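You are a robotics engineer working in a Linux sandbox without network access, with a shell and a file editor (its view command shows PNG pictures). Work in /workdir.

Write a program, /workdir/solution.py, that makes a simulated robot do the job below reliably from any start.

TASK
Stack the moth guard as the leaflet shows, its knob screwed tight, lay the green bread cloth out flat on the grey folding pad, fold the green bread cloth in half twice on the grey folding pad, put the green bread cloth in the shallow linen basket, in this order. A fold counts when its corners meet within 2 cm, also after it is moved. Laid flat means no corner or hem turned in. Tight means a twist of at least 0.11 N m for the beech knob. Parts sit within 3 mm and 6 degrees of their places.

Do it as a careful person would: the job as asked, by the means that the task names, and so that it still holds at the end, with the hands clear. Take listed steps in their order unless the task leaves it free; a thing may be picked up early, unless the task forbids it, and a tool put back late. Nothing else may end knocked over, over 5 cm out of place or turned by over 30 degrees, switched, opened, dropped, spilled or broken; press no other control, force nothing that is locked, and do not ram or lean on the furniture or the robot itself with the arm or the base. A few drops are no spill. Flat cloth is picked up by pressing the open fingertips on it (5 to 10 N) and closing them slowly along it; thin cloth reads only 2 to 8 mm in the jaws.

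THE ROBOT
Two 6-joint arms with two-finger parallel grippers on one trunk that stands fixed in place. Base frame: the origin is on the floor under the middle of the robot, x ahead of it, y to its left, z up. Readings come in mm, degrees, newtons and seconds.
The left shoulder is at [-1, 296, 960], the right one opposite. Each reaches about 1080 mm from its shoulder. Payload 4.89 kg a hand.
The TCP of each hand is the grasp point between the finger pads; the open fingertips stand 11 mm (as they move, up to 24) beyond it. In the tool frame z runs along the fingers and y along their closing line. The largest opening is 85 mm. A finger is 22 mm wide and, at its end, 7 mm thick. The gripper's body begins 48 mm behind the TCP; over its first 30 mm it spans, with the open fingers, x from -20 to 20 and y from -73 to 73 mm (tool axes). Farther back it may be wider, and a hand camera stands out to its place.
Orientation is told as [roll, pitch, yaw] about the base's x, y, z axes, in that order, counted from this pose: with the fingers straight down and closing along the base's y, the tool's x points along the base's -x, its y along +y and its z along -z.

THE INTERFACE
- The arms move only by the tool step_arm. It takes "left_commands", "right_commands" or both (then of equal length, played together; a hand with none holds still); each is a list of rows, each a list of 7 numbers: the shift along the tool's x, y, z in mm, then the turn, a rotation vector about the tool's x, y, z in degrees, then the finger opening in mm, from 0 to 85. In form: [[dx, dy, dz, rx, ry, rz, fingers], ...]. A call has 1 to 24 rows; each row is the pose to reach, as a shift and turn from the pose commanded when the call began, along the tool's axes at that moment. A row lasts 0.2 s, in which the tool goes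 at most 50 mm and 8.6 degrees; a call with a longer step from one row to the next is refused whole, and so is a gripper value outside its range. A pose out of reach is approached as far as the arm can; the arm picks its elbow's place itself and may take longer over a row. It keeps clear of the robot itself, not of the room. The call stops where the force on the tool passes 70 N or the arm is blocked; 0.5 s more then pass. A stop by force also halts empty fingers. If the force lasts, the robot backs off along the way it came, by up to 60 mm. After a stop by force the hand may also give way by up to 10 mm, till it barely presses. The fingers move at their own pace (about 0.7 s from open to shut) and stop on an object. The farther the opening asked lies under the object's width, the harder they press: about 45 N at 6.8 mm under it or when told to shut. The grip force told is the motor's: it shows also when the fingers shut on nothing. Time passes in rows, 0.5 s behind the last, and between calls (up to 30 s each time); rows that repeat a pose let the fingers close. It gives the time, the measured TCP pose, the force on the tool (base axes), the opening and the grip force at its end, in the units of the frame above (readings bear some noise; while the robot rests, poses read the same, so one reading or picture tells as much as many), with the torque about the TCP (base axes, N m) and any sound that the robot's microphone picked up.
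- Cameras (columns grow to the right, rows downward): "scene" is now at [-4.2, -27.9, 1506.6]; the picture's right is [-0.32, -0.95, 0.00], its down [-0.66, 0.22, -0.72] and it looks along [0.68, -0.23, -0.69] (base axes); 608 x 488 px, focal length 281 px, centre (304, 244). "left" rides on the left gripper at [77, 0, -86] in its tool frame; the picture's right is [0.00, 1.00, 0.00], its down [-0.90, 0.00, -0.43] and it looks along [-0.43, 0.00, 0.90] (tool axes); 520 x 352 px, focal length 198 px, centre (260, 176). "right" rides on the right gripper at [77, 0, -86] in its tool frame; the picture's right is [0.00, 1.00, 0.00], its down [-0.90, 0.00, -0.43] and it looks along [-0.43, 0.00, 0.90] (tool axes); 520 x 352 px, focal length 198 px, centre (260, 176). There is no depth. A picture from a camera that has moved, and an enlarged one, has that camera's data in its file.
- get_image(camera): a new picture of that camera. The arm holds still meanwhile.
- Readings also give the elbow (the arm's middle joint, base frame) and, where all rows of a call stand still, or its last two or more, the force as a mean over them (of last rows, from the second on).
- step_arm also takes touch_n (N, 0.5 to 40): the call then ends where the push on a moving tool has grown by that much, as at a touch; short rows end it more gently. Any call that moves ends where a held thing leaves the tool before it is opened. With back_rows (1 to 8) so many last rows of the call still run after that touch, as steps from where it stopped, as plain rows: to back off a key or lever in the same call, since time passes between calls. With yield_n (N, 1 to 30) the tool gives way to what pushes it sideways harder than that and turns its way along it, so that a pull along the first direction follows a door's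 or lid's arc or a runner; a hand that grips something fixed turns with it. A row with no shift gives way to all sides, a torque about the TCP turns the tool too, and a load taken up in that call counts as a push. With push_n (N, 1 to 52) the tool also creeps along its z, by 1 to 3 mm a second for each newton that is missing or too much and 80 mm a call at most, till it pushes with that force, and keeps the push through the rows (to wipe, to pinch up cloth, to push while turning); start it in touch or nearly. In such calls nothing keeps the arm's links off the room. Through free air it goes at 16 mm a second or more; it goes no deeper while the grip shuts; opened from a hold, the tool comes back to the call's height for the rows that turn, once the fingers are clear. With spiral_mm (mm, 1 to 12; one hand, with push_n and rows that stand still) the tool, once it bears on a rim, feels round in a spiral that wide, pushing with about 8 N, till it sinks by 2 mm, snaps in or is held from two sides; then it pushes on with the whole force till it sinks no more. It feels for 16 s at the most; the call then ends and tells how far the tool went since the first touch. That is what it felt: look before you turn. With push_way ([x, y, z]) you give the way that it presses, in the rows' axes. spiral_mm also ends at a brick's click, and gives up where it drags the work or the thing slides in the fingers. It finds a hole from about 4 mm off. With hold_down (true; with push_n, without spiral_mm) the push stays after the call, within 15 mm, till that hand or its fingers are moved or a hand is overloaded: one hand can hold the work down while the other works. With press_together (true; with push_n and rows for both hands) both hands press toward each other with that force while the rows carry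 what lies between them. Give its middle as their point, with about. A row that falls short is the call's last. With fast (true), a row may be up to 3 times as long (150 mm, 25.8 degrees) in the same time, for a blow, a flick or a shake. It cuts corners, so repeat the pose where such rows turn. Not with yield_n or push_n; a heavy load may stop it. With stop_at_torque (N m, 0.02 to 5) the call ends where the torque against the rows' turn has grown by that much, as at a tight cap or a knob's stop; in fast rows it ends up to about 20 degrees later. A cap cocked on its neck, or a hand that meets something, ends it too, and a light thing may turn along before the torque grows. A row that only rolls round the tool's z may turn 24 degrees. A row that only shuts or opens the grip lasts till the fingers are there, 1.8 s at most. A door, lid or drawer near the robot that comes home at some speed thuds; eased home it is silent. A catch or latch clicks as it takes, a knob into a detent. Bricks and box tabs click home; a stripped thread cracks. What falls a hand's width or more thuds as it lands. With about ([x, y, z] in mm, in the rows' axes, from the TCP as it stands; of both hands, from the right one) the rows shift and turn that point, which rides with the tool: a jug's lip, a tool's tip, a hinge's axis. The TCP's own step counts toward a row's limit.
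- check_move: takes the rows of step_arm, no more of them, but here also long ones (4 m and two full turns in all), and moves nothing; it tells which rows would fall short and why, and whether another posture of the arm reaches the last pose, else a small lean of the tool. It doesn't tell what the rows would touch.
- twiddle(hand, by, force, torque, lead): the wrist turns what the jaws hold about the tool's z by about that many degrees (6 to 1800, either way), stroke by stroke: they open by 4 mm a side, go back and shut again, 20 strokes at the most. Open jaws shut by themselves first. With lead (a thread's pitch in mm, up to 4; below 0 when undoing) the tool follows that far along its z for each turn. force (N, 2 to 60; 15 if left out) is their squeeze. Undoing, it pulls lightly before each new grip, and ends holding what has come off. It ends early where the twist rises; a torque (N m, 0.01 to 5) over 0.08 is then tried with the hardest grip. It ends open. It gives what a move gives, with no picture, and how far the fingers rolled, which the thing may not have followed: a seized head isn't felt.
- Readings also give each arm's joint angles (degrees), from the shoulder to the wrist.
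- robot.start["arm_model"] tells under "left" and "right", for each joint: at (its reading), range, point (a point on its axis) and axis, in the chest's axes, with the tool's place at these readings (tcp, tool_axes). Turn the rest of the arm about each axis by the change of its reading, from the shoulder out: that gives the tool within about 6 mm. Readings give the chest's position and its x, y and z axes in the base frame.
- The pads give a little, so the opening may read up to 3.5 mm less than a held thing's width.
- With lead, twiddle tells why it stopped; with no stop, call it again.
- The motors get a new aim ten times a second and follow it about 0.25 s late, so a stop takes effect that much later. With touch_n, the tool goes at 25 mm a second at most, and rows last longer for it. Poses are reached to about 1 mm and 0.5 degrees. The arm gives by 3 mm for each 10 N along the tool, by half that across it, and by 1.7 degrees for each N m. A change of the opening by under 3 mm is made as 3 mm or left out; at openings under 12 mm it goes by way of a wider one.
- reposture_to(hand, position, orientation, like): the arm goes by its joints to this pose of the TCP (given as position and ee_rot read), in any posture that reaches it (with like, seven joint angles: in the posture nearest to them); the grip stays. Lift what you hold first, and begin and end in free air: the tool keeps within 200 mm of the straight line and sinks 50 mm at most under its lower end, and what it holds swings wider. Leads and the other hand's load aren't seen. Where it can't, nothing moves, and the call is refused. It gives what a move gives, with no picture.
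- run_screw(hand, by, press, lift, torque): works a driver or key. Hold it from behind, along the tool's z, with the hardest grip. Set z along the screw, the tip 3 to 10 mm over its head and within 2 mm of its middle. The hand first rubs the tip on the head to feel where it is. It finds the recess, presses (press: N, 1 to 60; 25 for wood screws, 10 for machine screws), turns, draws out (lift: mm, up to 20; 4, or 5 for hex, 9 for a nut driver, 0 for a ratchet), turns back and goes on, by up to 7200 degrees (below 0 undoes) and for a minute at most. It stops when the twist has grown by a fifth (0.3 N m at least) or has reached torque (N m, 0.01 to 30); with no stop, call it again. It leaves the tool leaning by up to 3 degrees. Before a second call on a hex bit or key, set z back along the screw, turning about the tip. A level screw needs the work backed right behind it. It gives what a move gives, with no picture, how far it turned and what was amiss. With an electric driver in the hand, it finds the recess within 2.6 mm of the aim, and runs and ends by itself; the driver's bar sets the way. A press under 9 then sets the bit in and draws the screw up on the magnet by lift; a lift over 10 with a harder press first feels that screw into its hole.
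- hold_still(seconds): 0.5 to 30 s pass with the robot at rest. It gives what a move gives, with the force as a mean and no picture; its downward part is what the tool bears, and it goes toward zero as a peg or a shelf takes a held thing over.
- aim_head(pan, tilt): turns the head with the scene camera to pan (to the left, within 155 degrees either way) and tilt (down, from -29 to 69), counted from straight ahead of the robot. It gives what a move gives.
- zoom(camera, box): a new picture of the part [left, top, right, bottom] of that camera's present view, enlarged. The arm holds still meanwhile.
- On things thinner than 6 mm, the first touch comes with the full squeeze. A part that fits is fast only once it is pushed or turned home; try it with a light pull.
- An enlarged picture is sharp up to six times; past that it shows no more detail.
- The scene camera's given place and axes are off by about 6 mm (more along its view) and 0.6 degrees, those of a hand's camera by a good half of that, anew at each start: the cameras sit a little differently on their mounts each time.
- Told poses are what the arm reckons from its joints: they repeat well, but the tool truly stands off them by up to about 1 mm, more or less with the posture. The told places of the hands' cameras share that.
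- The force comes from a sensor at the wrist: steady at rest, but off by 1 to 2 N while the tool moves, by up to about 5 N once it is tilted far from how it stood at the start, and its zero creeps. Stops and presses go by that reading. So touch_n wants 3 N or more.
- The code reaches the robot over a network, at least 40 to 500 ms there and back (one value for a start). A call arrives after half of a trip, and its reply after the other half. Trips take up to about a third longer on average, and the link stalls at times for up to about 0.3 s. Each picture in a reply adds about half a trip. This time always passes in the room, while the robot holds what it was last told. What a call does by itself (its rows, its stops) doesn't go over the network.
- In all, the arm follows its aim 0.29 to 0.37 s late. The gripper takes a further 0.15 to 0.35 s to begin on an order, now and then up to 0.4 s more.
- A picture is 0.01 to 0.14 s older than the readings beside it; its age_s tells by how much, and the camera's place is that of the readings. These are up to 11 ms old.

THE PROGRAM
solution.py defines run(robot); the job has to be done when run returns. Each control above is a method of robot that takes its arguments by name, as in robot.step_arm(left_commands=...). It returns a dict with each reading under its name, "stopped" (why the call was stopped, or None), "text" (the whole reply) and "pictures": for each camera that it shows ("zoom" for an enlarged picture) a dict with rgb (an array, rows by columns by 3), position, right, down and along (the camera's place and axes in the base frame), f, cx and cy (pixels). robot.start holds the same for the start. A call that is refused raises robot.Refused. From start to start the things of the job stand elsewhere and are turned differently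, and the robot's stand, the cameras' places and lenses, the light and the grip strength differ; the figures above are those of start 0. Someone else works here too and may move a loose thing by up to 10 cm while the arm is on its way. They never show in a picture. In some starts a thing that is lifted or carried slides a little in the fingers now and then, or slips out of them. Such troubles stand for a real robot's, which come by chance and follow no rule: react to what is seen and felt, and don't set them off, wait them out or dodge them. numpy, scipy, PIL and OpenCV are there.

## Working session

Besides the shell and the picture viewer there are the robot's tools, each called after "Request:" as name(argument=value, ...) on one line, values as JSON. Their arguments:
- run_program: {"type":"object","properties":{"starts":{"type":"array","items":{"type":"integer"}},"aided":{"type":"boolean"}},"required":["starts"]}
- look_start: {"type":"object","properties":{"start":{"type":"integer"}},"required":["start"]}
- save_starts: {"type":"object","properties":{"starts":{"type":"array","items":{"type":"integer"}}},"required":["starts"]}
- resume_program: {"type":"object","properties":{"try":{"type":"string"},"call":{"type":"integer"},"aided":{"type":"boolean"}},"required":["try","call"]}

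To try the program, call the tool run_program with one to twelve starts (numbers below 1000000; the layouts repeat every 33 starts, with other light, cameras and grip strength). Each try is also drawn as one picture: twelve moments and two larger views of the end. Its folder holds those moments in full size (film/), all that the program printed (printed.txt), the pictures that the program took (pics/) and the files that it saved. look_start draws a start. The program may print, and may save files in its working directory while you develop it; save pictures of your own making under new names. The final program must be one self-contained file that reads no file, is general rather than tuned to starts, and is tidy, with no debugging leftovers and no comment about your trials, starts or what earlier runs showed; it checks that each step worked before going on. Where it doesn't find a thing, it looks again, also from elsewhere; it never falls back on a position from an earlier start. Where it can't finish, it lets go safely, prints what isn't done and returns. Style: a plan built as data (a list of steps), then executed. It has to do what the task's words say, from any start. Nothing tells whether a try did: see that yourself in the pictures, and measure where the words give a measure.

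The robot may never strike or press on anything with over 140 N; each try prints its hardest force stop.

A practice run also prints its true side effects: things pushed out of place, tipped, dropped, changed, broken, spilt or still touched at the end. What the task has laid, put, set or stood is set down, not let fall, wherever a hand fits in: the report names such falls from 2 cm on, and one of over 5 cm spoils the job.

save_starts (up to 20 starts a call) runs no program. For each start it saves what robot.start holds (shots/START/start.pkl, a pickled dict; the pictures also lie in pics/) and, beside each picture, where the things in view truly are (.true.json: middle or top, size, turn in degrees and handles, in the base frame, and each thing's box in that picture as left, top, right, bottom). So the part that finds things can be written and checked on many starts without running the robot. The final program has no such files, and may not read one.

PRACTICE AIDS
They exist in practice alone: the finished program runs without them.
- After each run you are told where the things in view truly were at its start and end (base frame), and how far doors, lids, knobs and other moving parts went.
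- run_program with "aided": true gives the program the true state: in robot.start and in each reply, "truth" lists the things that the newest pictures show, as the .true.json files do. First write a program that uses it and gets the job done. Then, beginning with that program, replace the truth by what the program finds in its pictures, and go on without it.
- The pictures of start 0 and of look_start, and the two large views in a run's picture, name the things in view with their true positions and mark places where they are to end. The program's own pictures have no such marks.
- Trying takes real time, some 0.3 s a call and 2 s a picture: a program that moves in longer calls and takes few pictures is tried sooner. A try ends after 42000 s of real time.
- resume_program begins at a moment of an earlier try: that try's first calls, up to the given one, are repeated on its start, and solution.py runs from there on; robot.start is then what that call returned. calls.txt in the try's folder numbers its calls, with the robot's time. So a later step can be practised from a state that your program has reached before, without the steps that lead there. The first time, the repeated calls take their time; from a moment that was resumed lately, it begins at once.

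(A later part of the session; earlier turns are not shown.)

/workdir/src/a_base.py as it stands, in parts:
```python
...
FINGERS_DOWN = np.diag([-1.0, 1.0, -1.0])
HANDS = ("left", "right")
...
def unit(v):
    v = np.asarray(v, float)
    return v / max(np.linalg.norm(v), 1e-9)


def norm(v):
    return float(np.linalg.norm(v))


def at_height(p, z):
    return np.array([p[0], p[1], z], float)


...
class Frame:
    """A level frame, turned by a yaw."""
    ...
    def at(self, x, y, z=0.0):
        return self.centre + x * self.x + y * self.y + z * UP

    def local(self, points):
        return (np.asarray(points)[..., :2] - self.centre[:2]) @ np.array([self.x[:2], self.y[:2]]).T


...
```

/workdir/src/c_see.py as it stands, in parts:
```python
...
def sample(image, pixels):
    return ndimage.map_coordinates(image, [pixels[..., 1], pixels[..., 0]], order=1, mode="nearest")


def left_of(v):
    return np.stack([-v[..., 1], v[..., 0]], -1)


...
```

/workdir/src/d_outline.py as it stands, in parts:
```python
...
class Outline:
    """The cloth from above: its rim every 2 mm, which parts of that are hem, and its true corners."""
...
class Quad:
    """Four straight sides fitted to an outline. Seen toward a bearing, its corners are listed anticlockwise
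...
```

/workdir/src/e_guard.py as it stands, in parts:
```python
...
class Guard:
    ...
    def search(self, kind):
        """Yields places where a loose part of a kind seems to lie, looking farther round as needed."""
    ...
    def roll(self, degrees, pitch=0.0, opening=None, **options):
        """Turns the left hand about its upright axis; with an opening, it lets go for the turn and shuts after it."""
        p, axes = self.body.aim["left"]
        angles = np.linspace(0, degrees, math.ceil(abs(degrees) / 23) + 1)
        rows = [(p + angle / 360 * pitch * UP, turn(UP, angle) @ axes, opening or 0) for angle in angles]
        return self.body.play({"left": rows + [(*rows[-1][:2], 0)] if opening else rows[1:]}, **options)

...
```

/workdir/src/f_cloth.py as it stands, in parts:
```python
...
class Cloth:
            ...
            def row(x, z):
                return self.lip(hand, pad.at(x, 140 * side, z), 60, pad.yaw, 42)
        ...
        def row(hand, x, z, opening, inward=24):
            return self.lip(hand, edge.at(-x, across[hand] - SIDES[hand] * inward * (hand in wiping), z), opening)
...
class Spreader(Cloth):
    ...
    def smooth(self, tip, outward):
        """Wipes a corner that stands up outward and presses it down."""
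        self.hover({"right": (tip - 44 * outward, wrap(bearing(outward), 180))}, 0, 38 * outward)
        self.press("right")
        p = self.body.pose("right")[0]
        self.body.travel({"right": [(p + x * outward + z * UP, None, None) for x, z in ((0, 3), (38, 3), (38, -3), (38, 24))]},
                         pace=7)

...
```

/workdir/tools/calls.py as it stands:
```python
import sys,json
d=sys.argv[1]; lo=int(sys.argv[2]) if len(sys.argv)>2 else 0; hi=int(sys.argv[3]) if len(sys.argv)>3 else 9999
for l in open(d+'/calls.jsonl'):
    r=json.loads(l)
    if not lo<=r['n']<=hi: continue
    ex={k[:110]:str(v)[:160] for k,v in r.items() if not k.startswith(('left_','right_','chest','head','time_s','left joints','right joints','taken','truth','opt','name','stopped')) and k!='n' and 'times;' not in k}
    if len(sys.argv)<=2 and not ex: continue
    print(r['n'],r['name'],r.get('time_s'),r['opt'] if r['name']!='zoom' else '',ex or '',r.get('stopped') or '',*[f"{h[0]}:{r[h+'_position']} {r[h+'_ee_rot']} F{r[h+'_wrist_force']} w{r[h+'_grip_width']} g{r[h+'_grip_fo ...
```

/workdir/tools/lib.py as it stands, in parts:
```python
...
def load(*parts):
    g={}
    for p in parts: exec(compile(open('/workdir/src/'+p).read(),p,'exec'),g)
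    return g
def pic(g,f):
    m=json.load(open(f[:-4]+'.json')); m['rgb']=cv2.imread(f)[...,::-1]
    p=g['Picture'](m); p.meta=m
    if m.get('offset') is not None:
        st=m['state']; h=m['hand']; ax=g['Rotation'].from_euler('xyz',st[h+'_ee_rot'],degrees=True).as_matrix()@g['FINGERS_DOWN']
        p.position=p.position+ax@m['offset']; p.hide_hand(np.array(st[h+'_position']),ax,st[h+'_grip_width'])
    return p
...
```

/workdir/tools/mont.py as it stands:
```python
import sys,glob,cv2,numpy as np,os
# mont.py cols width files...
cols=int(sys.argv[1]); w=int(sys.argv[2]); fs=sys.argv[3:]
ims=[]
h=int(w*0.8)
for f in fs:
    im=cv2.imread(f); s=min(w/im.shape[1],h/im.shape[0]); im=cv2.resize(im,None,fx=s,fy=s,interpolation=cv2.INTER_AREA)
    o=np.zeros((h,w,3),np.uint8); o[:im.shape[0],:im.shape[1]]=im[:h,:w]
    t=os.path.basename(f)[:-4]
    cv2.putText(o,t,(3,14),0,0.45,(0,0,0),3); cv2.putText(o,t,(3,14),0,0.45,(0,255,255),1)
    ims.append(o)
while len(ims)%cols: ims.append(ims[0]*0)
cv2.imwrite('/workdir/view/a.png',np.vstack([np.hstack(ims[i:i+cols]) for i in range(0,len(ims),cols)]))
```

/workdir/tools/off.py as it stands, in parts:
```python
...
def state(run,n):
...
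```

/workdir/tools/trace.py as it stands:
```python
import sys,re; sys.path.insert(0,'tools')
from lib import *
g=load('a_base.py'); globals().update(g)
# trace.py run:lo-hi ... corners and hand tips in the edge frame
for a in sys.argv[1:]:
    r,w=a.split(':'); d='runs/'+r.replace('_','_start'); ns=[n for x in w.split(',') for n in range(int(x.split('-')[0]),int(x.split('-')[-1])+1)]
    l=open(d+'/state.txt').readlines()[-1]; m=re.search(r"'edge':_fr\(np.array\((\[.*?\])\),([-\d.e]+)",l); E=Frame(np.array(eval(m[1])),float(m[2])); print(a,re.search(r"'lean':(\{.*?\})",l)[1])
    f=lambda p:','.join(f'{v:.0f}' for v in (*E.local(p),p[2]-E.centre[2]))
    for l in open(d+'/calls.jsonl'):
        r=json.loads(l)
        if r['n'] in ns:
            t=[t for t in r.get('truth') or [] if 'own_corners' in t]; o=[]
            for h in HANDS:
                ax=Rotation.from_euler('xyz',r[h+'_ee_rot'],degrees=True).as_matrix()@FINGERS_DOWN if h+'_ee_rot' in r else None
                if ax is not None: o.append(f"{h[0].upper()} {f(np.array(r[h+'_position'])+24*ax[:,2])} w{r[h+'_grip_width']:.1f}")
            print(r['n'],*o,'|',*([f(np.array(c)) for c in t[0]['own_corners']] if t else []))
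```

```bash
cd /workdir && cat > tools/rel.py <<'E'
import sys,re; sys.path.insert(0,'tools')
from lib import *
g=load('a_base.py'); globals().update(g)
f=lambda v:','.join(f'{x:.0f}' for x in np.atleast_1d(v))
O=[]
for d in sorted(sum((glob.glob(f'runs/{a}_*') for a in sys.argv[1:]),[])):
    if not os.path.exists(d+'/state.txt'): continue
    l=open(d+'/state.txt').readlines()[-1]; m=re.search(r"'edge':_fr\(np.array\((\[.*?\])\),([-\d.e]+)",l)
    if not m: continue
    E=Frame(np.array(eval(m[1])),float(m[2]))
    R={r['n']:r for r in map(json.loads,open(d+'/calls.jsonl'))}
    def C(n):
        c=np.array([t for t in R[n]['truth'] if 'own_corners' in t][0]['own_corners']); return np.c_[E.local(c),c[:,2]-E.centre[2]]
    def H(n,h):
        ax=Rotation.from_euler('xyz',R[n][h+'_ee_rot'],degrees=True).as_matrix()@FINGERS_DOWN; p=np.array(R[n][h+'_position'])+24*ax[:,2]; return np.r_[E.local(p),p[2]-E.centre[2]],math.degrees(math.acos(-ax[2,2]))
    n0=None
    for l in open(d+'/log.txt'):
        if '.clamp' in l: n0=int(l.split('|')[1]) if ',' in l else None; seen=''
        if '.corner' in l and n0: seen+='L' if '.corner 1' in l else 'R'
        if 'FOLD 2' in l and n0 and 15<int(l.split('|')[1])-n0<20:
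            n=int(l.split('|')[1]); a,c,e=C(n0-2),C(n-6),C(n)
            top=np.argsort(a[:,0])[:2]; bot=np.argsort(a[:,0])[2:]
            top=top[np.argsort(-a[top,1])]; bot=bot[np.argsort(-a[bot,1])]; s=f'{d[-3:]} {seen:4s}'
            for i,j,h in zip(top,bot,HANDS):
                p,lean=H(n-6,h); s+=f'| {lean:.0f} held {f((c[i]-p)[[0,2]])} hb {f(p[0]-c[j,0])} bz {f(c[j,2])} drag {f((e[i]-c[i])[:2])} b {f((e[j]-c[j])[0])} E {f((e[i]-e[j])[:2])} ' if h=='left' else f'| {lean:.0f} {f((c[i]-p)[0])} {f((e[i]-c[i])[:2])} E {f((e[i]-e[j])[:2])}'
            O.append((round(H(n-6,'left')[1]),s)); n0=None
for o in sorted(O): print(o[1])
E
python3 tools/rel.py 059 056 048
```

```text
760 LRLR| 48 held -10,11 hb 16 bz 1 drag -12,-3 b -1 E -5,-1 | 42 -10 -9,1 E 7,-1
761 LRLR| 48 held -5,6 hb 26 bz 0 drag -16,-6 b 0 E 4,-3 | 36 -11 -7,-1 E 8,-7
768 LRLR| 48 held -9,8 hb 20 bz 4 drag -6,-0 b -4 E 9,-1 | 45 -11 -9,3 E 7,-1
769 LRLR| 48 held -11,10 hb 26 bz 10 drag -16,-5 b -1 E -1,-4 | 48 -11 -10,2 E 4,-3
774 LRLR| 48 held -10,9 hb 28 bz 1 drag -16,-7 b 0 E 2,-8 | 48 -9 -2,-2 E 15,-8
774 LRLR| 48 held -8,8 hb 17 bz 2 drag -9,-1 b 0 E -0,-1 | 48 -11 -7,0 E 8,-2
781 LL  | 48 held -8,8 hb 20 bz 1 drag -7,-1 b 0 E 5,3 | 48 -11 -11,2 E 3,4
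786 LRLR| 48 held -10,8 hb 43 bz 3 drag -36,-11 b 0 E -2,-6 | 48 -12 -4,1 E 10,-5
787 LRLR| 48 held -9,7 hb 36 bz 10 drag -43,-7 b -5 E -11,-7 | 48 -9 -7,4 E 10,-2
788 LL  | 48 held -8,9 hb 22 bz 1 drag -11,-3 b 0 E 2,1 | 48 -10 -13,2 E -1,2
788 LRLR| 48 held -7,8 hb 30 bz 7 drag -32,-6 b 1 E -10,-9 | 48 -9 -11,3 E 2,-6
791 LRLR| 48 held -22,-3 hb 29 bz 1 drag 2,3 b 1 E 9,17 | 48 -21 -13,8 E -11,26
791 LRLR| 48 held -9,8 hb 18 bz 1 drag -8,-2 b -1 E 2,-0 | 48 -10 -9,2 E 11,-6
825 LRLR| 48 held -6,6 hb 29 bz 1 drag -37,-10 b 1 E -15,-14 | 39 -11 -6,0 E 11,-11
825 LRLR| 48 held -8,7 hb 33 bz 1 drag -31,-9 b 2 E -8,-8 | 39 -10 -5,3 E 12,-2
830 LRLR| 48 held -6,7 hb 35 bz 0 drag -38,-9 b 0 E -10,-8 | 48 -11 -6,1 E 10,-11
832 LRLR| 48 held -9,7 hb 26 bz 3 drag -18,-4 b 0 E -1,-9 | 48 -11 -6,5 E 8,-6
836 LRLR| 48 held -9,8 hb 32 bz 2 drag -37,-6 b 1 E -16,-15 | 48 -12 -4,1 E 13,-11
838 LRLR| 48 held -9,8 hb 26 bz 4 drag -19,-4 b 0 E -3,-10 | 48 -10 -8,2 E 8,-8
842 LRLR| 48 held -8,8 hb 25 bz 6 drag -21,-6 b -0 E -3,-13 | 42 -9 -6,2 E 11,-12
842 LRLR| 48 held -9,8 hb 34 bz 1 drag -35,-6 b 2 E -11,-10 | 42 -9 -8,1 E 9,-8
847 LRLR| 48 held -9,9 hb 27 bz 1 drag -24,-8 b 1 E -7,-5 | 48 -14 -6,3 E 11,-6
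848 LRLR| 48 held -3,4 hb 40 bz 9 drag -42,-9 b -1 E -4,-3 | 48 -12 -5,-0 E 6,-5
850 LRLR| 48 held -12,11 hb 37 bz 1 drag -35,-8 b -1 E -9,-13 | 48 -10 -9,2 E 5,-10
854 LRLR| 48 held -10,8 hb 25 bz 1 drag -22,-6 b 0 E -6,-11 | 48 -10 -8,2 E 9,-9
870 LRL | 48 held -9,9 hb 18 bz 8 drag -10,-1 b -2 E 1,-6 | 48 -8 -6,2 E 18,-5
871 LRLR| 48 held -7,8 hb 18 bz 1 drag -11,-1 b -0 E -0,-5 | 48 -11 -4,0 E 14,-8
872 LRLR| 48 held -8,8 hb 25 bz 1 drag -19,-6 b 0 E -2,-4 | 48 -12 -4,-1 E 11,-8
873 LRL | 48 held -7,6 hb 26 bz 0 drag -17,-4 b -1 E 3,1 | 48 -10 -11,4 E 11,-0
873 LRLR| 48 held -6,6 hb 27 bz 0 drag -18,-4 b 0 E 2,2 | 48 -12 -8,1 E 7,-0
873 LRLR| 48 held -9,8 hb 25 bz 0 drag -18,-4 b 0 E -2,-1 | 48 -10 -13,3 E 1,1
874 LRLR| 48 held -7,7 hb 27 bz 6 drag -18,-5 b 0 E 2,-4 | 48 -13 -7,4 E 8,-2
874 LRLR| 48 held -8,8 hb 25 bz 1 drag -25,-5 b 0 E -8,-7 | 48 -10 -7,4 E 10,-5
874 LRLR| 48 held -9,1 hb 21 bz 1 drag -5,-4 b 0 E 7,5 | 48 -14 -9,4 E 2,4
876 LRLR| 48 held -7,7 hb 38 bz 4 drag -39,-7 b 0 E -8,-4 | 42 -9 -8,1 E 7,-8
877 LL  | 48 held -10,9 hb 8 bz 3 drag -8,-2 b -2 E -9,-5 | 45 -12 -7,4 E 6,-4
878 LRLR| 48 held -7,8 hb 27 bz 11 drag -27,-3 b -1 E -6,-5 | 32 -10 -10,2 E 5,-6
878 LRLR| 48 held -8,7 hb 33 bz 4 drag -39,-10 b 0 E -14,-11 | 32 -8 -9,-0 E 5,-10
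878 LRLR| 48 held -9,8 hb 33 bz 2 drag -37,-10 b 0 E -13,-11 | 32 -9 -9,-0 E 7,-8
879 LRLR| 48 held -4,4 hb 33 bz 0 drag -31,-6 b 2 E -5,-3 | 48 -13 -5,1 E 9,-5
879 LRLR| 48 held -8,7 hb 27 bz 5 drag -6,-2 b 0 E 13,-4 | 48 -12 -7,2 E 6,-2
880 LRLR| 48 held -9,8 hb 19 bz 0 drag -15,-3 b 0 E -5,-4 | 48 -12 -6,-1 E 10,-7
881 LRLR| 48 held -10,9 hb 26 bz 8 drag -20,-5 b -1 E -3,-5 | 48 -12 -8,4 E 5,-4
```

```bash
cd /workdir && for s in 878 876 871 880; do grep -E "\.corner|FOLD 2" runs/059_start$s/log.txt | grep -B4 -m1 "FOLD 2" | cut -c1-90; done; python3 tools/calls.py runs/059_start878 349 357 left | cut -c1-200
```

```text
[2050|351|852s] .corner 1 [4,4] [[0,-2]]
[2050|351|852s] .corner -1 [-0,-7] [[2,1]]
[2059|354|854s] .corner 1 [0,0] [[0,-2]]
[2059|354|854s] .corner -1 [-0,0] [[1,1]]
[2083|361|874s] FOLD 2 est 12 [367,181,374,182] sk0 bl11 rg5
[2265|409|991s] .corner 1 [13,4] [[1,-1]]
[2265|409|991s] .corner -1 [4,-2] [[1,1]]
[2274|412|994s] .corner 1 [0,-2] [[1,-2]]
[2274|412|994s] .corner -1 [-2,-2] [[1,-1]]
[2300|419|1013s] FOLD 2 est 12 [364,180,372,183] sk4 bl8 rg4
[2579|419|948s] .corner 1 [-24,0] [[-1,-1]]
[2579|419|948s] .corner -1 [-32,-4] [[1,0]]
[2587|422|951s] .corner 1 [1,-0] [[-2,-2]]
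[2587|422|951s] .corner -1 [-5,-1] [[-1,-1]]
[2610|429|968s] FOLD 2 est 10 [372,182,369,180] sk7 bl10 rg8
[2755|468|1036s] .corner 1 [-19,8] [[-0,-1]]
[2755|468|1036s] .corner -1 [-22,1] [[1,-0]]
[2762|471|1039s] .corner 1 [0,0] [[-0,-1]]
[2762|471|1039s] .corner -1 [-1,1] [[-0,-1]]
[2784|478|1056s] FOLD 2 est 10 [368,181,365,181] sk5 bl10 rg6
349 step_arm 851.5 {}  
350 get_image None {'camera': 'left'}  
351 get_image None {'camera': 'right'}  
352 step_arm 854.4 {}  
353 get_image None {'camera': 'left'}  
354 get_image None {'camera': 'right'}  
355 step_arm 857.7 {}  
356 step_arm 860.7 {}  
357 step_arm 866.4 {}  
```

```bash
cd /workdir && python3 tools/trace.py 059_878:349-357 059_876:407-415 059_877:376-384 059_880:466-474 | cut -c1-200
```

```text
059_878:349-357 {'left':48,'right':32}
349 L 111,155,72 w1.7 R 111,-186,73 w1.7 | 52,166,2 102,171,80 103,-199,86 50,-199,3
350 | 52,166,2 102,171,80 103,-199,86 50,-199,3
351 | 52,166,2 102,171,80 103,-199,86 50,-199,3
352 L 92,146,58 w1.7 R 89,-195,58 w1.7 | 52,166,2 84,163,66 81,-208,72 49,-199,3
353 | 52,166,2 84,163,66 81,-208,72 49,-199,3
354 | 52,166,2 84,163,66 81,-208,72 49,-199,3
355 L 78,147,11 w1.7 R 74,-194,12 w1.7 | 45,164,2 69,163,19 65,-207,25 49,-199,3
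356 L 22,147,70 w29.7 R 21,-195,68 w29.7 | 45,164,1 32,153,1 56,-207,2 49,-199,2
357 L -188,794,307 w85.1 R 21,-195,68 w29.7 | 45,164,1 32,153,1 56,-207,2 49,-199,2
059_876:407-415 {'left':48,'right':42}
407 L 109,154,73 w2.0 R 109,-185,73 w2.0 | 53,-194,2 61,165,9 102,171,80 100,-198,83
408 | 53,-194,2 61,165,9 102,171,80 100,-198,82
409 | 53,-194,2 61,165,9 102,171,80 100,-198,82
410 L 100,148,58 w2.0 R 91,-191,59 w2.0 | 51,-197,2 61,163,9 92,165,65 82,-204,68
411 | 51,-197,2 61,162,9 92,165,65 82,-204,68
412 | 51,-197,2 61,162,9 92,165,65 82,-204,68
413 L 86,145,11 w2.0 R 76,-193,11 w2.0 | 52,-197,3 48,160,4 79,163,18 67,-206,21
414 L 31,145,71 w30.0 R 20,-194,70 w30.0 | 52,-197,0 48,160,2 41,156,1 59,-205,1
415 L -166,823,305 w85.0 R 20,-194,70 w30.0 | 52,-197,0 48,160,2 41,156,1 59,-205,1
059_877:376-384 {'left':48,'right':45}
376 L 110,157,72 w1.6 R 109,-186,72 w2.0 | 49,-201,4 57,160,10 98,169,81 97,-199,85
377 | 49,-201,4 57,160,10 98,169,81 97,-198,85
378 | 49,-201,4 57,160,10 98,169,81 97,-198,85
379 L 95,143,57 w1.6 R 95,-199,58 w2.0 | 47,-204,3 56,155,11 84,155,66 81,-212,71
380 | 48,-205,3 56,155,11 84,155,66 81,-212,71
381 | 48,-205,3 56,155,10 84,155,66 81,-212,71
382 L 67,138,10 w1.6 R 68,-204,11 w2.0 | 44,-209,5 60,154,3 57,150,19 56,-217,24
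383 L 11,138,70 w29.6 R 13,-205,70 w30.0 | 44,-209,1 58,153,3 49,148,3 49,-213,2
384 L -228,744,310 w85.2 R 13,-205,70 w30.0 | 44,-209,1 58,153,3 49,148,3 49,-213,2
059_880:466-474 {'left':48,'right':48}
466 L 109,155,73 w2.0 R 109,-184,73 w2.0 | 99,-198,82 100,172,81 28,170,0 26,-194,0
467 | 99,-198,82 100,172,81 28,170,0 26,-194,0
468 | 99,-198,82 100,172,81 28,170,0 26,-194,0
469 L 69,152,58 w2.0 R 65,-188,58 w2.0 | 54,-201,67 60,169,66 28,170,0 24,-194,0
470 | 54,-201,67 59,169,66 28,170,0 24,-194,0
471 | 54,-201,67 59,169,66 28,170,0 24,-194,0
472 L 54,152,11 w2.0 R 51,-187,11 w2.0 | 39,-200,20 45,169,19 35,170,0 24,-194,0
473 L -2,152,71 w30.1 R -6,-188,71 w30.1 | 33,-201,1 30,166,3 35,170,0 23,-194,0
474 L -145,782,308 w85.1 R -6,-188,71 w30.1 | 33,-201,1 30,166,3 35,170,0 23,-194,0
```

```bash
cd /workdir && rm -f view/a.png; python3 tools/mont.py 3 480 runs/059_start878/p353_*.png runs/059_start876/p411_*.png runs/059_start880/p470_*.png runs/059_start878/p354_*.png runs/059_start878/p359_*.png runs/059_start876/p417_*.png
```

```text
(no output)
```

View /workdir/view/a.png

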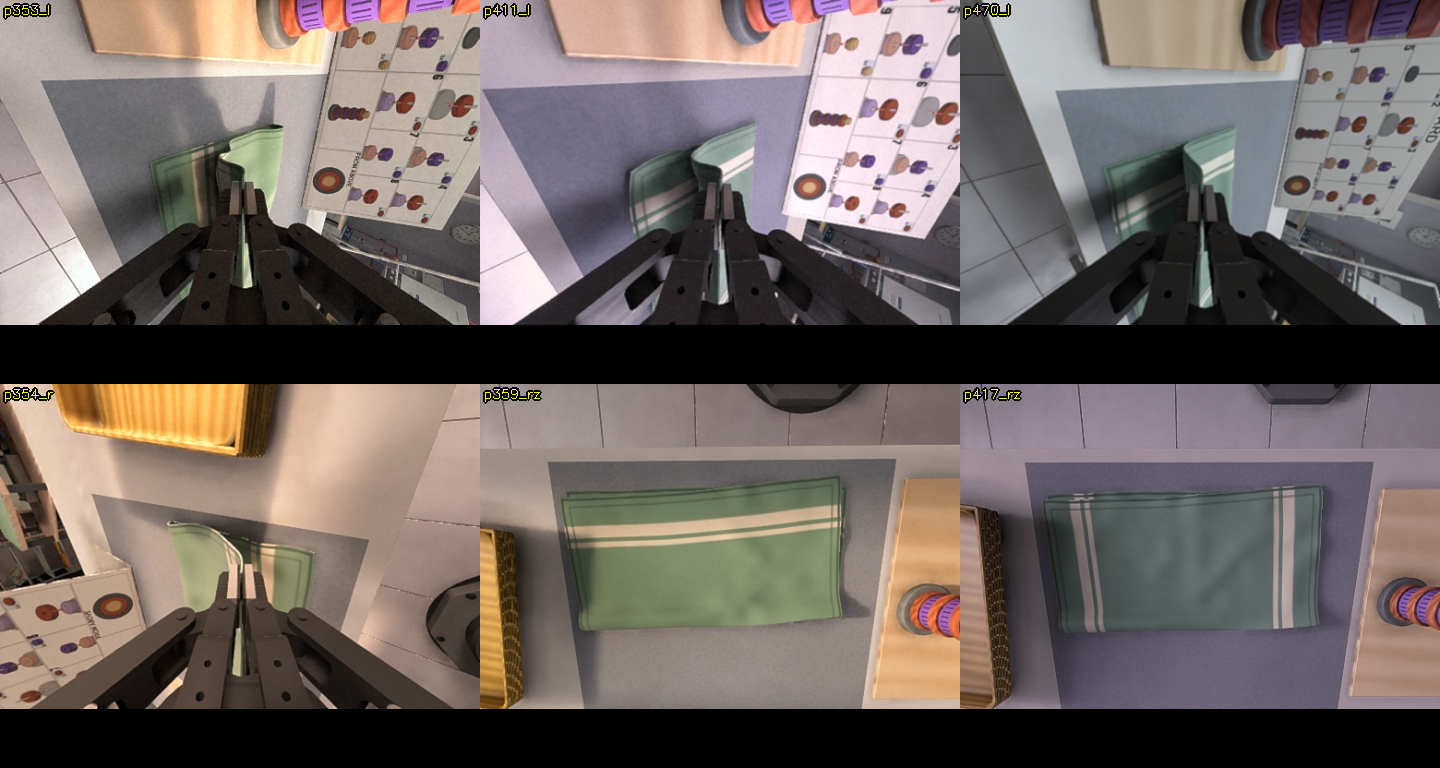

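```bash
cd /workdir; cat tools/est.py; cat > tools/inset.py <<'E'
import sys,re; sys.path.insert(0,'tools')
from lib import *
g=load('a_base.py','c_see.py','d_outline.py'); globals().update(g)
out=[]
for d in sorted(sum((glob.glob(f'runs/{a}_*') for a in sys.argv[1:]),[])):
    if not os.path.exists(d+'/state.txt'): continue
    l=open(d+'/state.txt').readlines()[-1]; m=re.search(r"'edge':_fr\(np.array\((\[.*?\])\),([-\d.e]+)",l)
    if not m: continue
    E=Frame(np.array(eval(m[1])),float(m[2])); last=-99
    for l in open(d+'/log.txt'):
        if 'FOLD' in l:
            n=int(l.split('|')[1]); k=int(l.split('FOLD')[1].split()[0]); est=float(l.split('est')[1].split()[0])
            if n-last<8 or est>40: last=n; continue
            last=n
            fs=[f for j in (n-2,n) for f in glob.glob(f'{d}/p{j:03d}_rz.png')]
            P=[pic(g,f) for f in fs]; t=[t for t in P[-1].meta['truth'] if 'own_corners' in t][0]; c=np.array(t['own_corners'])
            o=Outline(P,E.at(238,0,2)) if len(P)==2 else Outline(P[0],at_height(t['centre'],E.centre[2]+9))
            if o.area<8000: continue
            q=Quad(o,E.yaw)
            out.append(dict(name=f'{d[5:8]}_{d[-3:]}:{n}',k=k,est=est,basket=len(P)==1,c=c,q=vars(q),light=o.light.astype(np.float16),origin=o.plan.origin,rim=o.rim,area=o.area))
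pickle.dump(out,open('inset.pkl','wb')); print(len(out))
E
timeout 570 python3 tools/inset.py 059 056 048 042 041
```

```text
import sys,re; sys.path.insert(0,'tools')
from lib import *
g=load('a_base.py','c_see.py','d_outline.py','b_room.py','e_guard.py','f_cloth.py','g_fold.py'); globals().update(g)
def folds(pat):
  for d in sorted(glob.glob(f'runs/{pat}_*')):
    S=open(d+'/state.txt').readlines()
    for l in open(d+'/log.txt'):
        if 'FOLD' in l:
            n=int(l.split('|')[1]); k=int(l.split('FOLD')[1].split()[0]); s=[x for x in S if int(x.split(' ')[0])<=n][-1]
            m=re.search(r"'edge':_fr\(np.array\((\[.*?\])\),([-\d.e]+)",s); F=Folder.__new__(Folder); F.edge=Frame(np.array(eval(m[1])),float(m[2])); F.side=358.; F.sizes=eval(re.search(r"'sizes':(\{.*?\})",s)[1])
            p=pic(g,f'{d}/p{n:03d}_rz.png'); f2=f'{d}/p{n-2:03d}_rz.png'; B=not os.path.exists(f2)
            t=[t for t in p.meta['truth'] if 'own_corners' in t][0]; c=np.array(t['own_corners']); D=np.sort(np.linalg.norm(c[:,None]-c,axis=-1)[np.triu_indices(4,1)])
            yield d[5:].replace('start','')+f':{n}',k,B,F,Outline(p if B else [pic(g,f2),p],at_height(t['centre'],F.edge.centre[2]+2+7*B)),D[1] if k==2 else D[-1]
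if __name__=='__main__':
    R={}
    for name,k,B,F,o,true in folds(sys.argv[1]): R.setdefault((k,B),[]).append((round(true),round(F.misfit(Quad(o,F.edge.yaw),k))))
    for k,v in R.items(): print(k,' '.join(f'{a}:{b}' for a,b in sorted(set(v))))
272
```

```bash
cd /workdir && cat > tools/inset2.py <<'E'
import sys,re; sys.path.insert(0,'tools')
from lib import *
g=load('a_base.py','c_see.py','d_outline.py'); globals().update(g)
D=pickle.load(open('inset.pkl','rb'))
def prof(e,tip,along,inward):
    depths=np.arange(0,42,0.5)
    pts=(tip+np.arange(22,64)[:,None,None]*along+depths[:,None]*inward)[...,:2]
    strip=sample(e['light'].astype(np.float32),pts-e['origin'])
    line=np.minimum(strip[:,:-12],strip[:,12:])-strip[:,6:-6]
    return depths[6:-6],np.median(ndimage.maximum_filter1d(line,3,axis=1),axis=0)
def inset(e,tip,along,inward):
    d,line=prof(e,tip,along,inward)
    f=d[line>max(0.03,0.4*line.max())]
    return f.max()-13 if len(f) else -9
if __name__=='__main__':
  R=[]
  for e in D:
    q=e['q']; c=e['c']
    for k in range(4):
        tip=q['tips'][k]; near=c[np.linalg.norm(c[:,:2]-tip[:2],axis=1)<45]
        if len(near)<e['k']: continue
        a,b=(unit(q['corners'][(k+s)%4]-q['corners'][k]) for s in (1,-1))
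        m=np.array([inset(e,tip,b,a),inset(e,tip,a,b)]); loc=(near-tip)@np.array([a,b]).T
        j=np.argmin(np.linalg.norm(loc-m,axis=1)); R.append((*(m-loc[j]),e['k']))
        if np.abs(m-loc[j]).max()>7: print(e['name'],e['k'],m,loc.round().tolist())
  R=np.array(R); print(len(R),np.percentile(R[:,:2],(2,10,25,50,75,90,98)).round(1))
E
python3 tools/inset2.py | tail -40 | cut -c1-140
```

```text
041_695:773 2 [-4.5 -1.5] [[3.0, 9.0], [7.0, -1.0]]
041_702:479 2 [-3.   8.5] [[5.0, 6.0], [-1.0, -2.0]]
041_706:377 2 [1. 0.] [[1.0, 9.0], [1.0, 8.0]]
041_710:513 2 [0. 4.] [[-1.0, 14.0], [9.0, 7.0]]
041_710:525 2 [-1.5 20.5] [[11.0, -1.0], [3.0, 5.0]]
041_718:389 2 [7.5 1.5] [[6.0, 9.0], [-1.0, 13.0]]
048_768:578 2 [ 5. -8.] [[0.0, 5.0], [7.0, 5.0]]
048_788:310 2 [16.5  1.5] [[-1.0, 2.0], [0.0, 0.0]]
048_788:644 2 [ 6.5 -7. ] [[3.0, 16.0], [12.0, 6.0]]
048_788:656 2 [ 4.5 -6. ] [[5.0, 16.0], [13.0, 4.0]]
048_791:368 2 [-1.5  8.5] [[7.0, 9.0], [24.0, 1.0]]
048_791:368 2 [-1.  15.5] [[7.0, -0.0], [-2.0, 26.0]]
056_825:457 2 [12.5 -7.5] [[5.0, 16.0], [19.0, 2.0]]
056_836:453 2 [12.5  1.5] [[20.0, -1.0], [5.0, 15.0]]
056_842:748 2 [-9. -5.] [[8.0, -2.0], [-1.0, 10.0]]
056_850:370 2 [5.5 2. ] [[13.0, 3.0], [0.0, 13.0]]
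056_854:370 2 [-2.  -5.5] [[0.0, 6.0], [12.0, -0.0]]
059_872:401 2 [ 4.5 -7. ] [[6.0, 2.0], [0.0, 8.0]]
059_873:888 2 [1.  3.5] [[8.0, 5.0], [10.0, 3.0]]
059_874:685 2 [17.5  1.5] [[-0.0, -1.0], [10.0, 1.0]]
059_878:550 4 [ 2. -5.] [[3.0, 15.0], [-1.0, 7.0], [-0.0, 2.0], [10.0, 1.0]]
059_878:719 2 [-2.   3.5] [[10.0, 0.0], [-0.0, 15.0]]
059_879:758 4 [4. 0.] [[12.0, 2.0], [18.0, 6.0], [3.0, 23.0], [12.0, 7.0]]
059_879:901 2 [-6.5 18. ] [[3.0, 3.0], [6.0, 16.0]]
059_879:913 2 [-1.5  9.5] [[3.0, -1.0], [7.0, 11.0]]
059_881:394 2 [-0.5 16. ] [[3.0, -1.0], [8.0, -4.0]]
407 [-7.6 -4.3 -2.6 -0.9  0.8  2.3  4.4]
```

```bash
cd /workdir && cat > tools/inset3.py <<'E'
import sys,re; sys.path.insert(0,'tools')
from lib import *
g=load('a_base.py','c_see.py','d_outline.py'); globals().update(g)
D=pickle.load(open('inset.pkl','rb'))
def steps(e):
    rim=e['rim']; smooth = ndimage.gaussian_filter1d(rim, 5.0, axis=0, mode="wrap")
    ahead = np.roll(smooth, -2, 0) - np.roll(smooth, 2, 0)
    inward = left_of(ahead) / np.maximum(np.linalg.norm(ahead, axis=1, keepdims=True), 1e-6)
    depths = np.arange(2.0, 40.1, 0.5)
    strip = sample(e['light'].astype(np.float32), smooth[:, None] + inward[:, None] * depths[:, None] - e['origin'])
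    line = np.minimum(strip[:, :-14], strip[:, 14:]) - strip[:, 7:-7]
    line=ndimage.maximum_filter1d(line, 3, axis=1); out=[]
    for c in e['q']['corners']:
        k=np.argmin(np.linalg.norm(rim-c[:2],axis=1)); row=[]
        for s in (1,-1):
            p=np.median(line[(k+s*np.arange(14,34))%len(rim)],axis=0); f=depths[7:-7][p>max(0.035,0.5*p.max())]
            row.append(max(0,f.max()-13) if len(f) else 0)
        out.append(row)
    return np.array(out)
R={}
for e in D:
    q=e['q']; c=e['c']; d=np.sort(np.linalg.norm(c[:,None]-c,axis=-1)[np.triu_indices(4,1)]); true=d[1] if e['k']==2 else d[-1]
    if e['k']==2 and q['sides'][0]<q['sides'][1]: continue
    S=steps(e); new=np.linalg.norm(S,axis=1).max()
    if e['k']==2:
        s=max(S[0,1],S[1,0]); x=max(S[0,0],S[1,1]); new=math.hypot(max(x,2*s-x),s)
    R.setdefault((e['k'],e['basket']),[]).append((round(true),round(e['est']),round(new)))
for k,v in R.items(): print(k,' '.join(f'{a}:{b}/{c}' for a,b,c in sorted(v)))
E
python3 tools/inset3.py
```

```text
(2, False) 2:7/4 3:7/2 3:13/2 5:6/0 5:7/4 6:9/6 6:14/4 7:5/2 7:9/3 7:10/3 7:10/5 7:13/7 8:7/2 8:8/0 8:9/4 8:9/5 8:10/6 8:11/5 9:8/1 9:8/3 9:9/3 9:11/3 9:13/0 10:9/6 10:11/4 10:11/7 10:12/5 10:16/10 11:8/6 11:11/6 11:12/5 11:13/4 11:15/4 11:16/4 11:17/3 11:17/4 12:9/9 12:10/8 12:12/12 13:10/6 13:10/6 13:11/7 13:13/10 13:17/5 14:10/5 14:16/2 15:8/8 15:10/2 15:11/9 15:13/8 15:15/3 16:6/3 16:10/2 16:10/3 16:12/8 16:13/8 16:16/0 16:18/1 17:10/10 17:12/7 17:14/12 17:17/8 18:8/7 18:11/13 18:13/8 19:11/16 19:12/13 20:16/16 22:18/8 28:18/10
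(4, False) 5:8/4 7:7/5 7:8/4 8:6/5 8:7/5 9:6/3 9:7/8 9:8/6 9:8/8 9:9/13 9:10/8 10:6/4 10:6/6 10:6/8 10:7/8 10:9/4 10:14/4 10:14/5 11:6/6 11:6/6 11:6/6 11:7/6 11:8/4 11:9/6 11:9/8 11:12/4 11:13/4 11:14/2 11:16/5 11:21/2 12:7/6 12:8/3 12:8/6 12:9/4 12:9/5 12:9/6 12:13/2 12:15/3 12:16/2 13:7/6 13:8/5 13:12/2 13:16/2 14:12/1 14:12/5 14:13/4 14:14/0 14:15/5 15:5/8 15:9/1 15:11/1 15:12/2 15:12/4 15:16/2 15:26/12 16:9/1 16:9/1 16:10/6 16:11/2 16:11/6 16:11/6 16:16/1 16:16/3 16:24/2 17:10/2 17:10/7 17:11/6 17:11/6 17:13/2 18:19/8 19:11/6 19:14/2 19:17/1 20:11/4 20:12/8 20:14/4 21:14/4 22:14/2 22:16/2 23:9/6 24:8/4 24:19/11 24:20/4 25:11/2 25:19/2 34:8/2
(4, True) 9:6/6 9:9/4 9:12/6 9:14/6 9:15/2 10:7/3 10:7/3 10:11/5 10:16/2 12:8/5 12:8/6 12:9/5 12:12/6 12:15/6 12:15/10 12:17/8 12:19/6 13:10/2 13:10/5 13:10/10 13:12/2 13:13/5 13:13/7 14:8/2 14:10/7 14:10/9 14:12/2 14:13/6 14:19/5 14:20/2 15:11/2 15:11/10 15:12/4 15:14/4 15:18/5 16:7/6 16:12/14 16:13/5 17:15/0 17:21/0 18:8/4 18:9/8 18:14/8 21:10/6 22:17/9 39:13/0 43:13/2 53:20/0 66:26/0
```

```bash
cd /workdir && python3 tools/foldstat.py 048 056 | grep trail | cut -c1-110; python3 - <<'E'
import pickle,numpy as np
for e in pickle.load(open('/workdir/inset.pkl','rb')):
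    c=e['c']; d=np.linalg.norm(c[:,None]-c,axis=-1).max(); h=np.linalg.norm((c[:,None]-c)[...,:2],axis=-1).max()
    if e['k']==4 and d>17.5: print(e['name'],'B' if e['basket'] else '',round(d),round(h),round(e['est']),e['q']['sides'].round(),e['q']['blunt'].round(),end='; ')
E
```

```text
760:395 l42 o16,16>18,19 trail 1,8>8,-8 top 2,-2 hb28,20 ht22 E 2,0 max 11
761:409 l36 o5,18>27,31 trail 6,15>9,-8 top -1,-2 hb30,21 ht33 E -8,-8 max 14
768:615 l45 o19,17>22,20 trail -0,7>5,-1 top 3,1 hb31,26 ht25 E 4,3 max 9
769:553 l48 o18,12>20,18 trail 3,4>1,-2 top 5,-7 hb26,25 ht22 E 4,-1 max 13
774:663 l48 o14,14>20,20 trail 2,8>14,-14 top -1,2 hb27,13 ht20 E -1,-4 max 20
781:395 l48 o16,17>18,24 trail -5,4>16,-16 top -3,6 hb31,15 ht25 E -3,-4 max 23
786:443 l48 o18,13>21,17 trail -5,-9>-0,-1 top 6,-4 hb27,28 ht24 E 2,7 max 11
787:493 l48 o12,18>16,21 trail 1,9>3,3 top -6,9 hb28,25 ht23 E 4,-2 max 12
788:347 l48 o16,17>18,22 trail -4,0>15,-19 top -3,3 hb40,25 ht25 E 7,-5 max 24
788:681 l48 o10,21>13,22 trail 6,2>-0,-4 top -9,10 hb26,26 ht21 E 4,3 max 15
791:496 l48 o17,17>21,23 trail 5,12>9,-6 top 1,3 hb29,20 ht24 E 0,2 max 11
825:495 l39 o9,22>17,27 trail 11,12>-2,2 top -12,19 hb18,19 ht35 E -16,6 max 29
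825:816 l39 o11,2>29,25 trail 3,12>8,2 top -2,3 hb29,21 ht28 E -3,-6 max 11
830:410 l48 o15,10>19,14 trail 11,10>-1,1 top 6,-8 hb24,25 ht23 E 2,-1 max 10
832:393 l48 o18,9>20,14 trail 6,9>0,1 top 10,-6 hb26,26 ht20 E 6,-6 max 15
836:491 l48 o4,18>11,24 trail 11,13>-1,1 top -13,17 hb25,24 ht21 E 3,-1 max 22
838:395 l48 o18,9>21,15 trail 8,7>-1,-2 top 10,-6 hb22,23 ht20 E 3,-5 max 12
842:594 l42 o7,21>14,24 trail -11,-12>3,0 top -14,8 hb27,24 ht22 E 3,-6 max 16
842:786 l42 o16,11>19,15 trail 8,8>0,-3 top 7,-9 hb28,28 ht24 E 4,0 max 11
848:504 l48 o18,16>20,21 trail 5,6>2,-2 top 3,-3 hb24,23 ht23 E 0,3 max 7
850:408 l48 o17,8>21,15 trail 9,4>-1,-3 top 10,-8 hb25,26 ht21 E 3,-1 max 13
854:396 l48 o18,9>20,14 trail 8,8>-0,-1 top 8,-8 hb26,25 ht23 E 2,-3 max 12
041_693:601  19 19 14 [186. 184. 185. 183.] [6. 8. 2. 3.]; 041_693:616  19 19 17 [186. 185. 184. 185.] [3. 2. 4. 6.]; 041_693:637 B 53 53 20 [173. 181. 174. 176.] [7. 5. 1. 0.]; 041_702:522  20 15 14 [185. 186. 189. 180.] [5. 3. 6. 2.]; 041_702:537  21 16 14 [188. 183. 185. 186.] [4. 2. 4. 2.]; 041_713:473  25 25 11 [185. 184. 186. 178.] [6. 3. 3. 4.]; 041_713:488  22 22 14 [188. 184. 184. 186.] [4. 3. 2. 5.]; 041_713:509 B 66 66 26 [171. 183. 178. 179.] [ 3. 16.  3.  2.]; 041_718:450 B 18 17 9 [181. 180. 183. 185.] [6. 2. 4. 6.]; 042_728:826  34 32 8 [185. 186. 186. 182.] [2. 5. 2. 3.]; 042_736:534 B 43 43 13 [180. 182. 181. 183.] [ 6.  2.  2. 13.]; 042_741:865  24 24 8 [183. 181. 186. 186.] [3. 3. 6. 4.]; 042_744:473 B 39 39 13 [182. 187. 180. 177.] [5. 2. 2. 3.]; 048_774:663  20 20 11 [184. 186. 186. 182.] [2. 9. 5. 2.]; 048_774:685 B 18 18 8 [183. 184. 182. 180.] [5. 5. 3. 1.]; 048_781:395  23 23 9 [184. 184. 186. 184.] [ 2. 10.  3.  3.]; 048_781:417 B 21 21 10 [184. 186. 182. 181.] [10.  5.  4.  2.]; 048_788:347  24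 24 19 [186. 190. 185. 185.] [ 6. 15.  3.  4.]; 056_836:491  22 21 16 [188. 184. 185. 182.] [ 3. 17.  4.  4.]; 056_836:514 B 18 17 14 [180. 184. 182. 177.] [5. 3. 2. 2.]; 059_870:493  19 16 11 [188. 181. 189. 187.] [2. 2. 7. 5.]; 059_870:516 B 22 19 17 [180. 188. 184. 181.] [2. 7. 1. 1.]; 059_873:379  25 25 19 [191. 182. 185. 187.] [9. 6. 2. 2.]; 059_878:399  18 18 19 [192. 183. 183. 181.] [ 2. 12.  3.  3.]; 059_878:757  20 20 12 [185. 185. 186. 181.] [ 3. 12.  3.  4.]; 059_879:758  24 24 20 [189. 189. 187. 177.] [ 4. 11.  2.  1.]; 
```

```bash
cd /workdir && python3 - <<'E'
import pickle,numpy as np
R={}
for e in pickle.load(open('/workdir/inset.pkl','rb')):
    c=e['c']; d=np.sort(np.linalg.norm(c[:,None]-c,axis=-1)[np.triu_indices(4,1)]); true=d[1] if e['k']==2 else d[-1]; q=e['q']
    if e['k']==2 and q['sides'][0]<q['sides'][1]: continue
    gap=np.array([np.linalg.norm(e['rim']-p[:2],axis=1).min() for p in q['corners']])
    k=np.argmin(np.linalg.norm(q['corners']-c.mean(0),axis=1))
    if e['k']==4 and e['name']>'042': R.setdefault((e['k'],e['basket']),[]).append((round(true),round(q['blunt'][k])))
for k,v in R.items(): print(k,' '.join(f'{a}:{b}' for a,b in sorted(v)))
E
```

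```text
(4, False) 5:4 7:3 7:5 9:2 9:3 9:6 9:6 9:6 9:7 10:2 10:3 10:6 10:7 10:9 11:2 11:2 11:4 11:5 11:5 11:6 11:6 11:6 11:7 11:7 11:7 11:7 12:6 12:6 12:8 12:8 12:9 12:9 13:5 13:8 13:9 14:3 14:9 15:2 15:3 15:3 15:5 15:9 16:7 16:8 16:9 16:9 16:11 17:7 17:8 18:12 19:2 20:9 20:12 22:17 23:10 24:3 24:11 24:15 25:6 34:5
(4, True) 9:2 9:2 9:3 9:5 10:4 12:2 12:2 12:2 12:3 12:4 12:4 12:6 12:6 13:1 13:3 13:5 13:5 13:7 13:7 14:3 14:4 14:5 14:6 14:9 15:4 15:5 15:6 15:8 16:1 16:1 16:4 17:0 17:7 18:5 18:5 21:10 22:2 39:3 43:13
```

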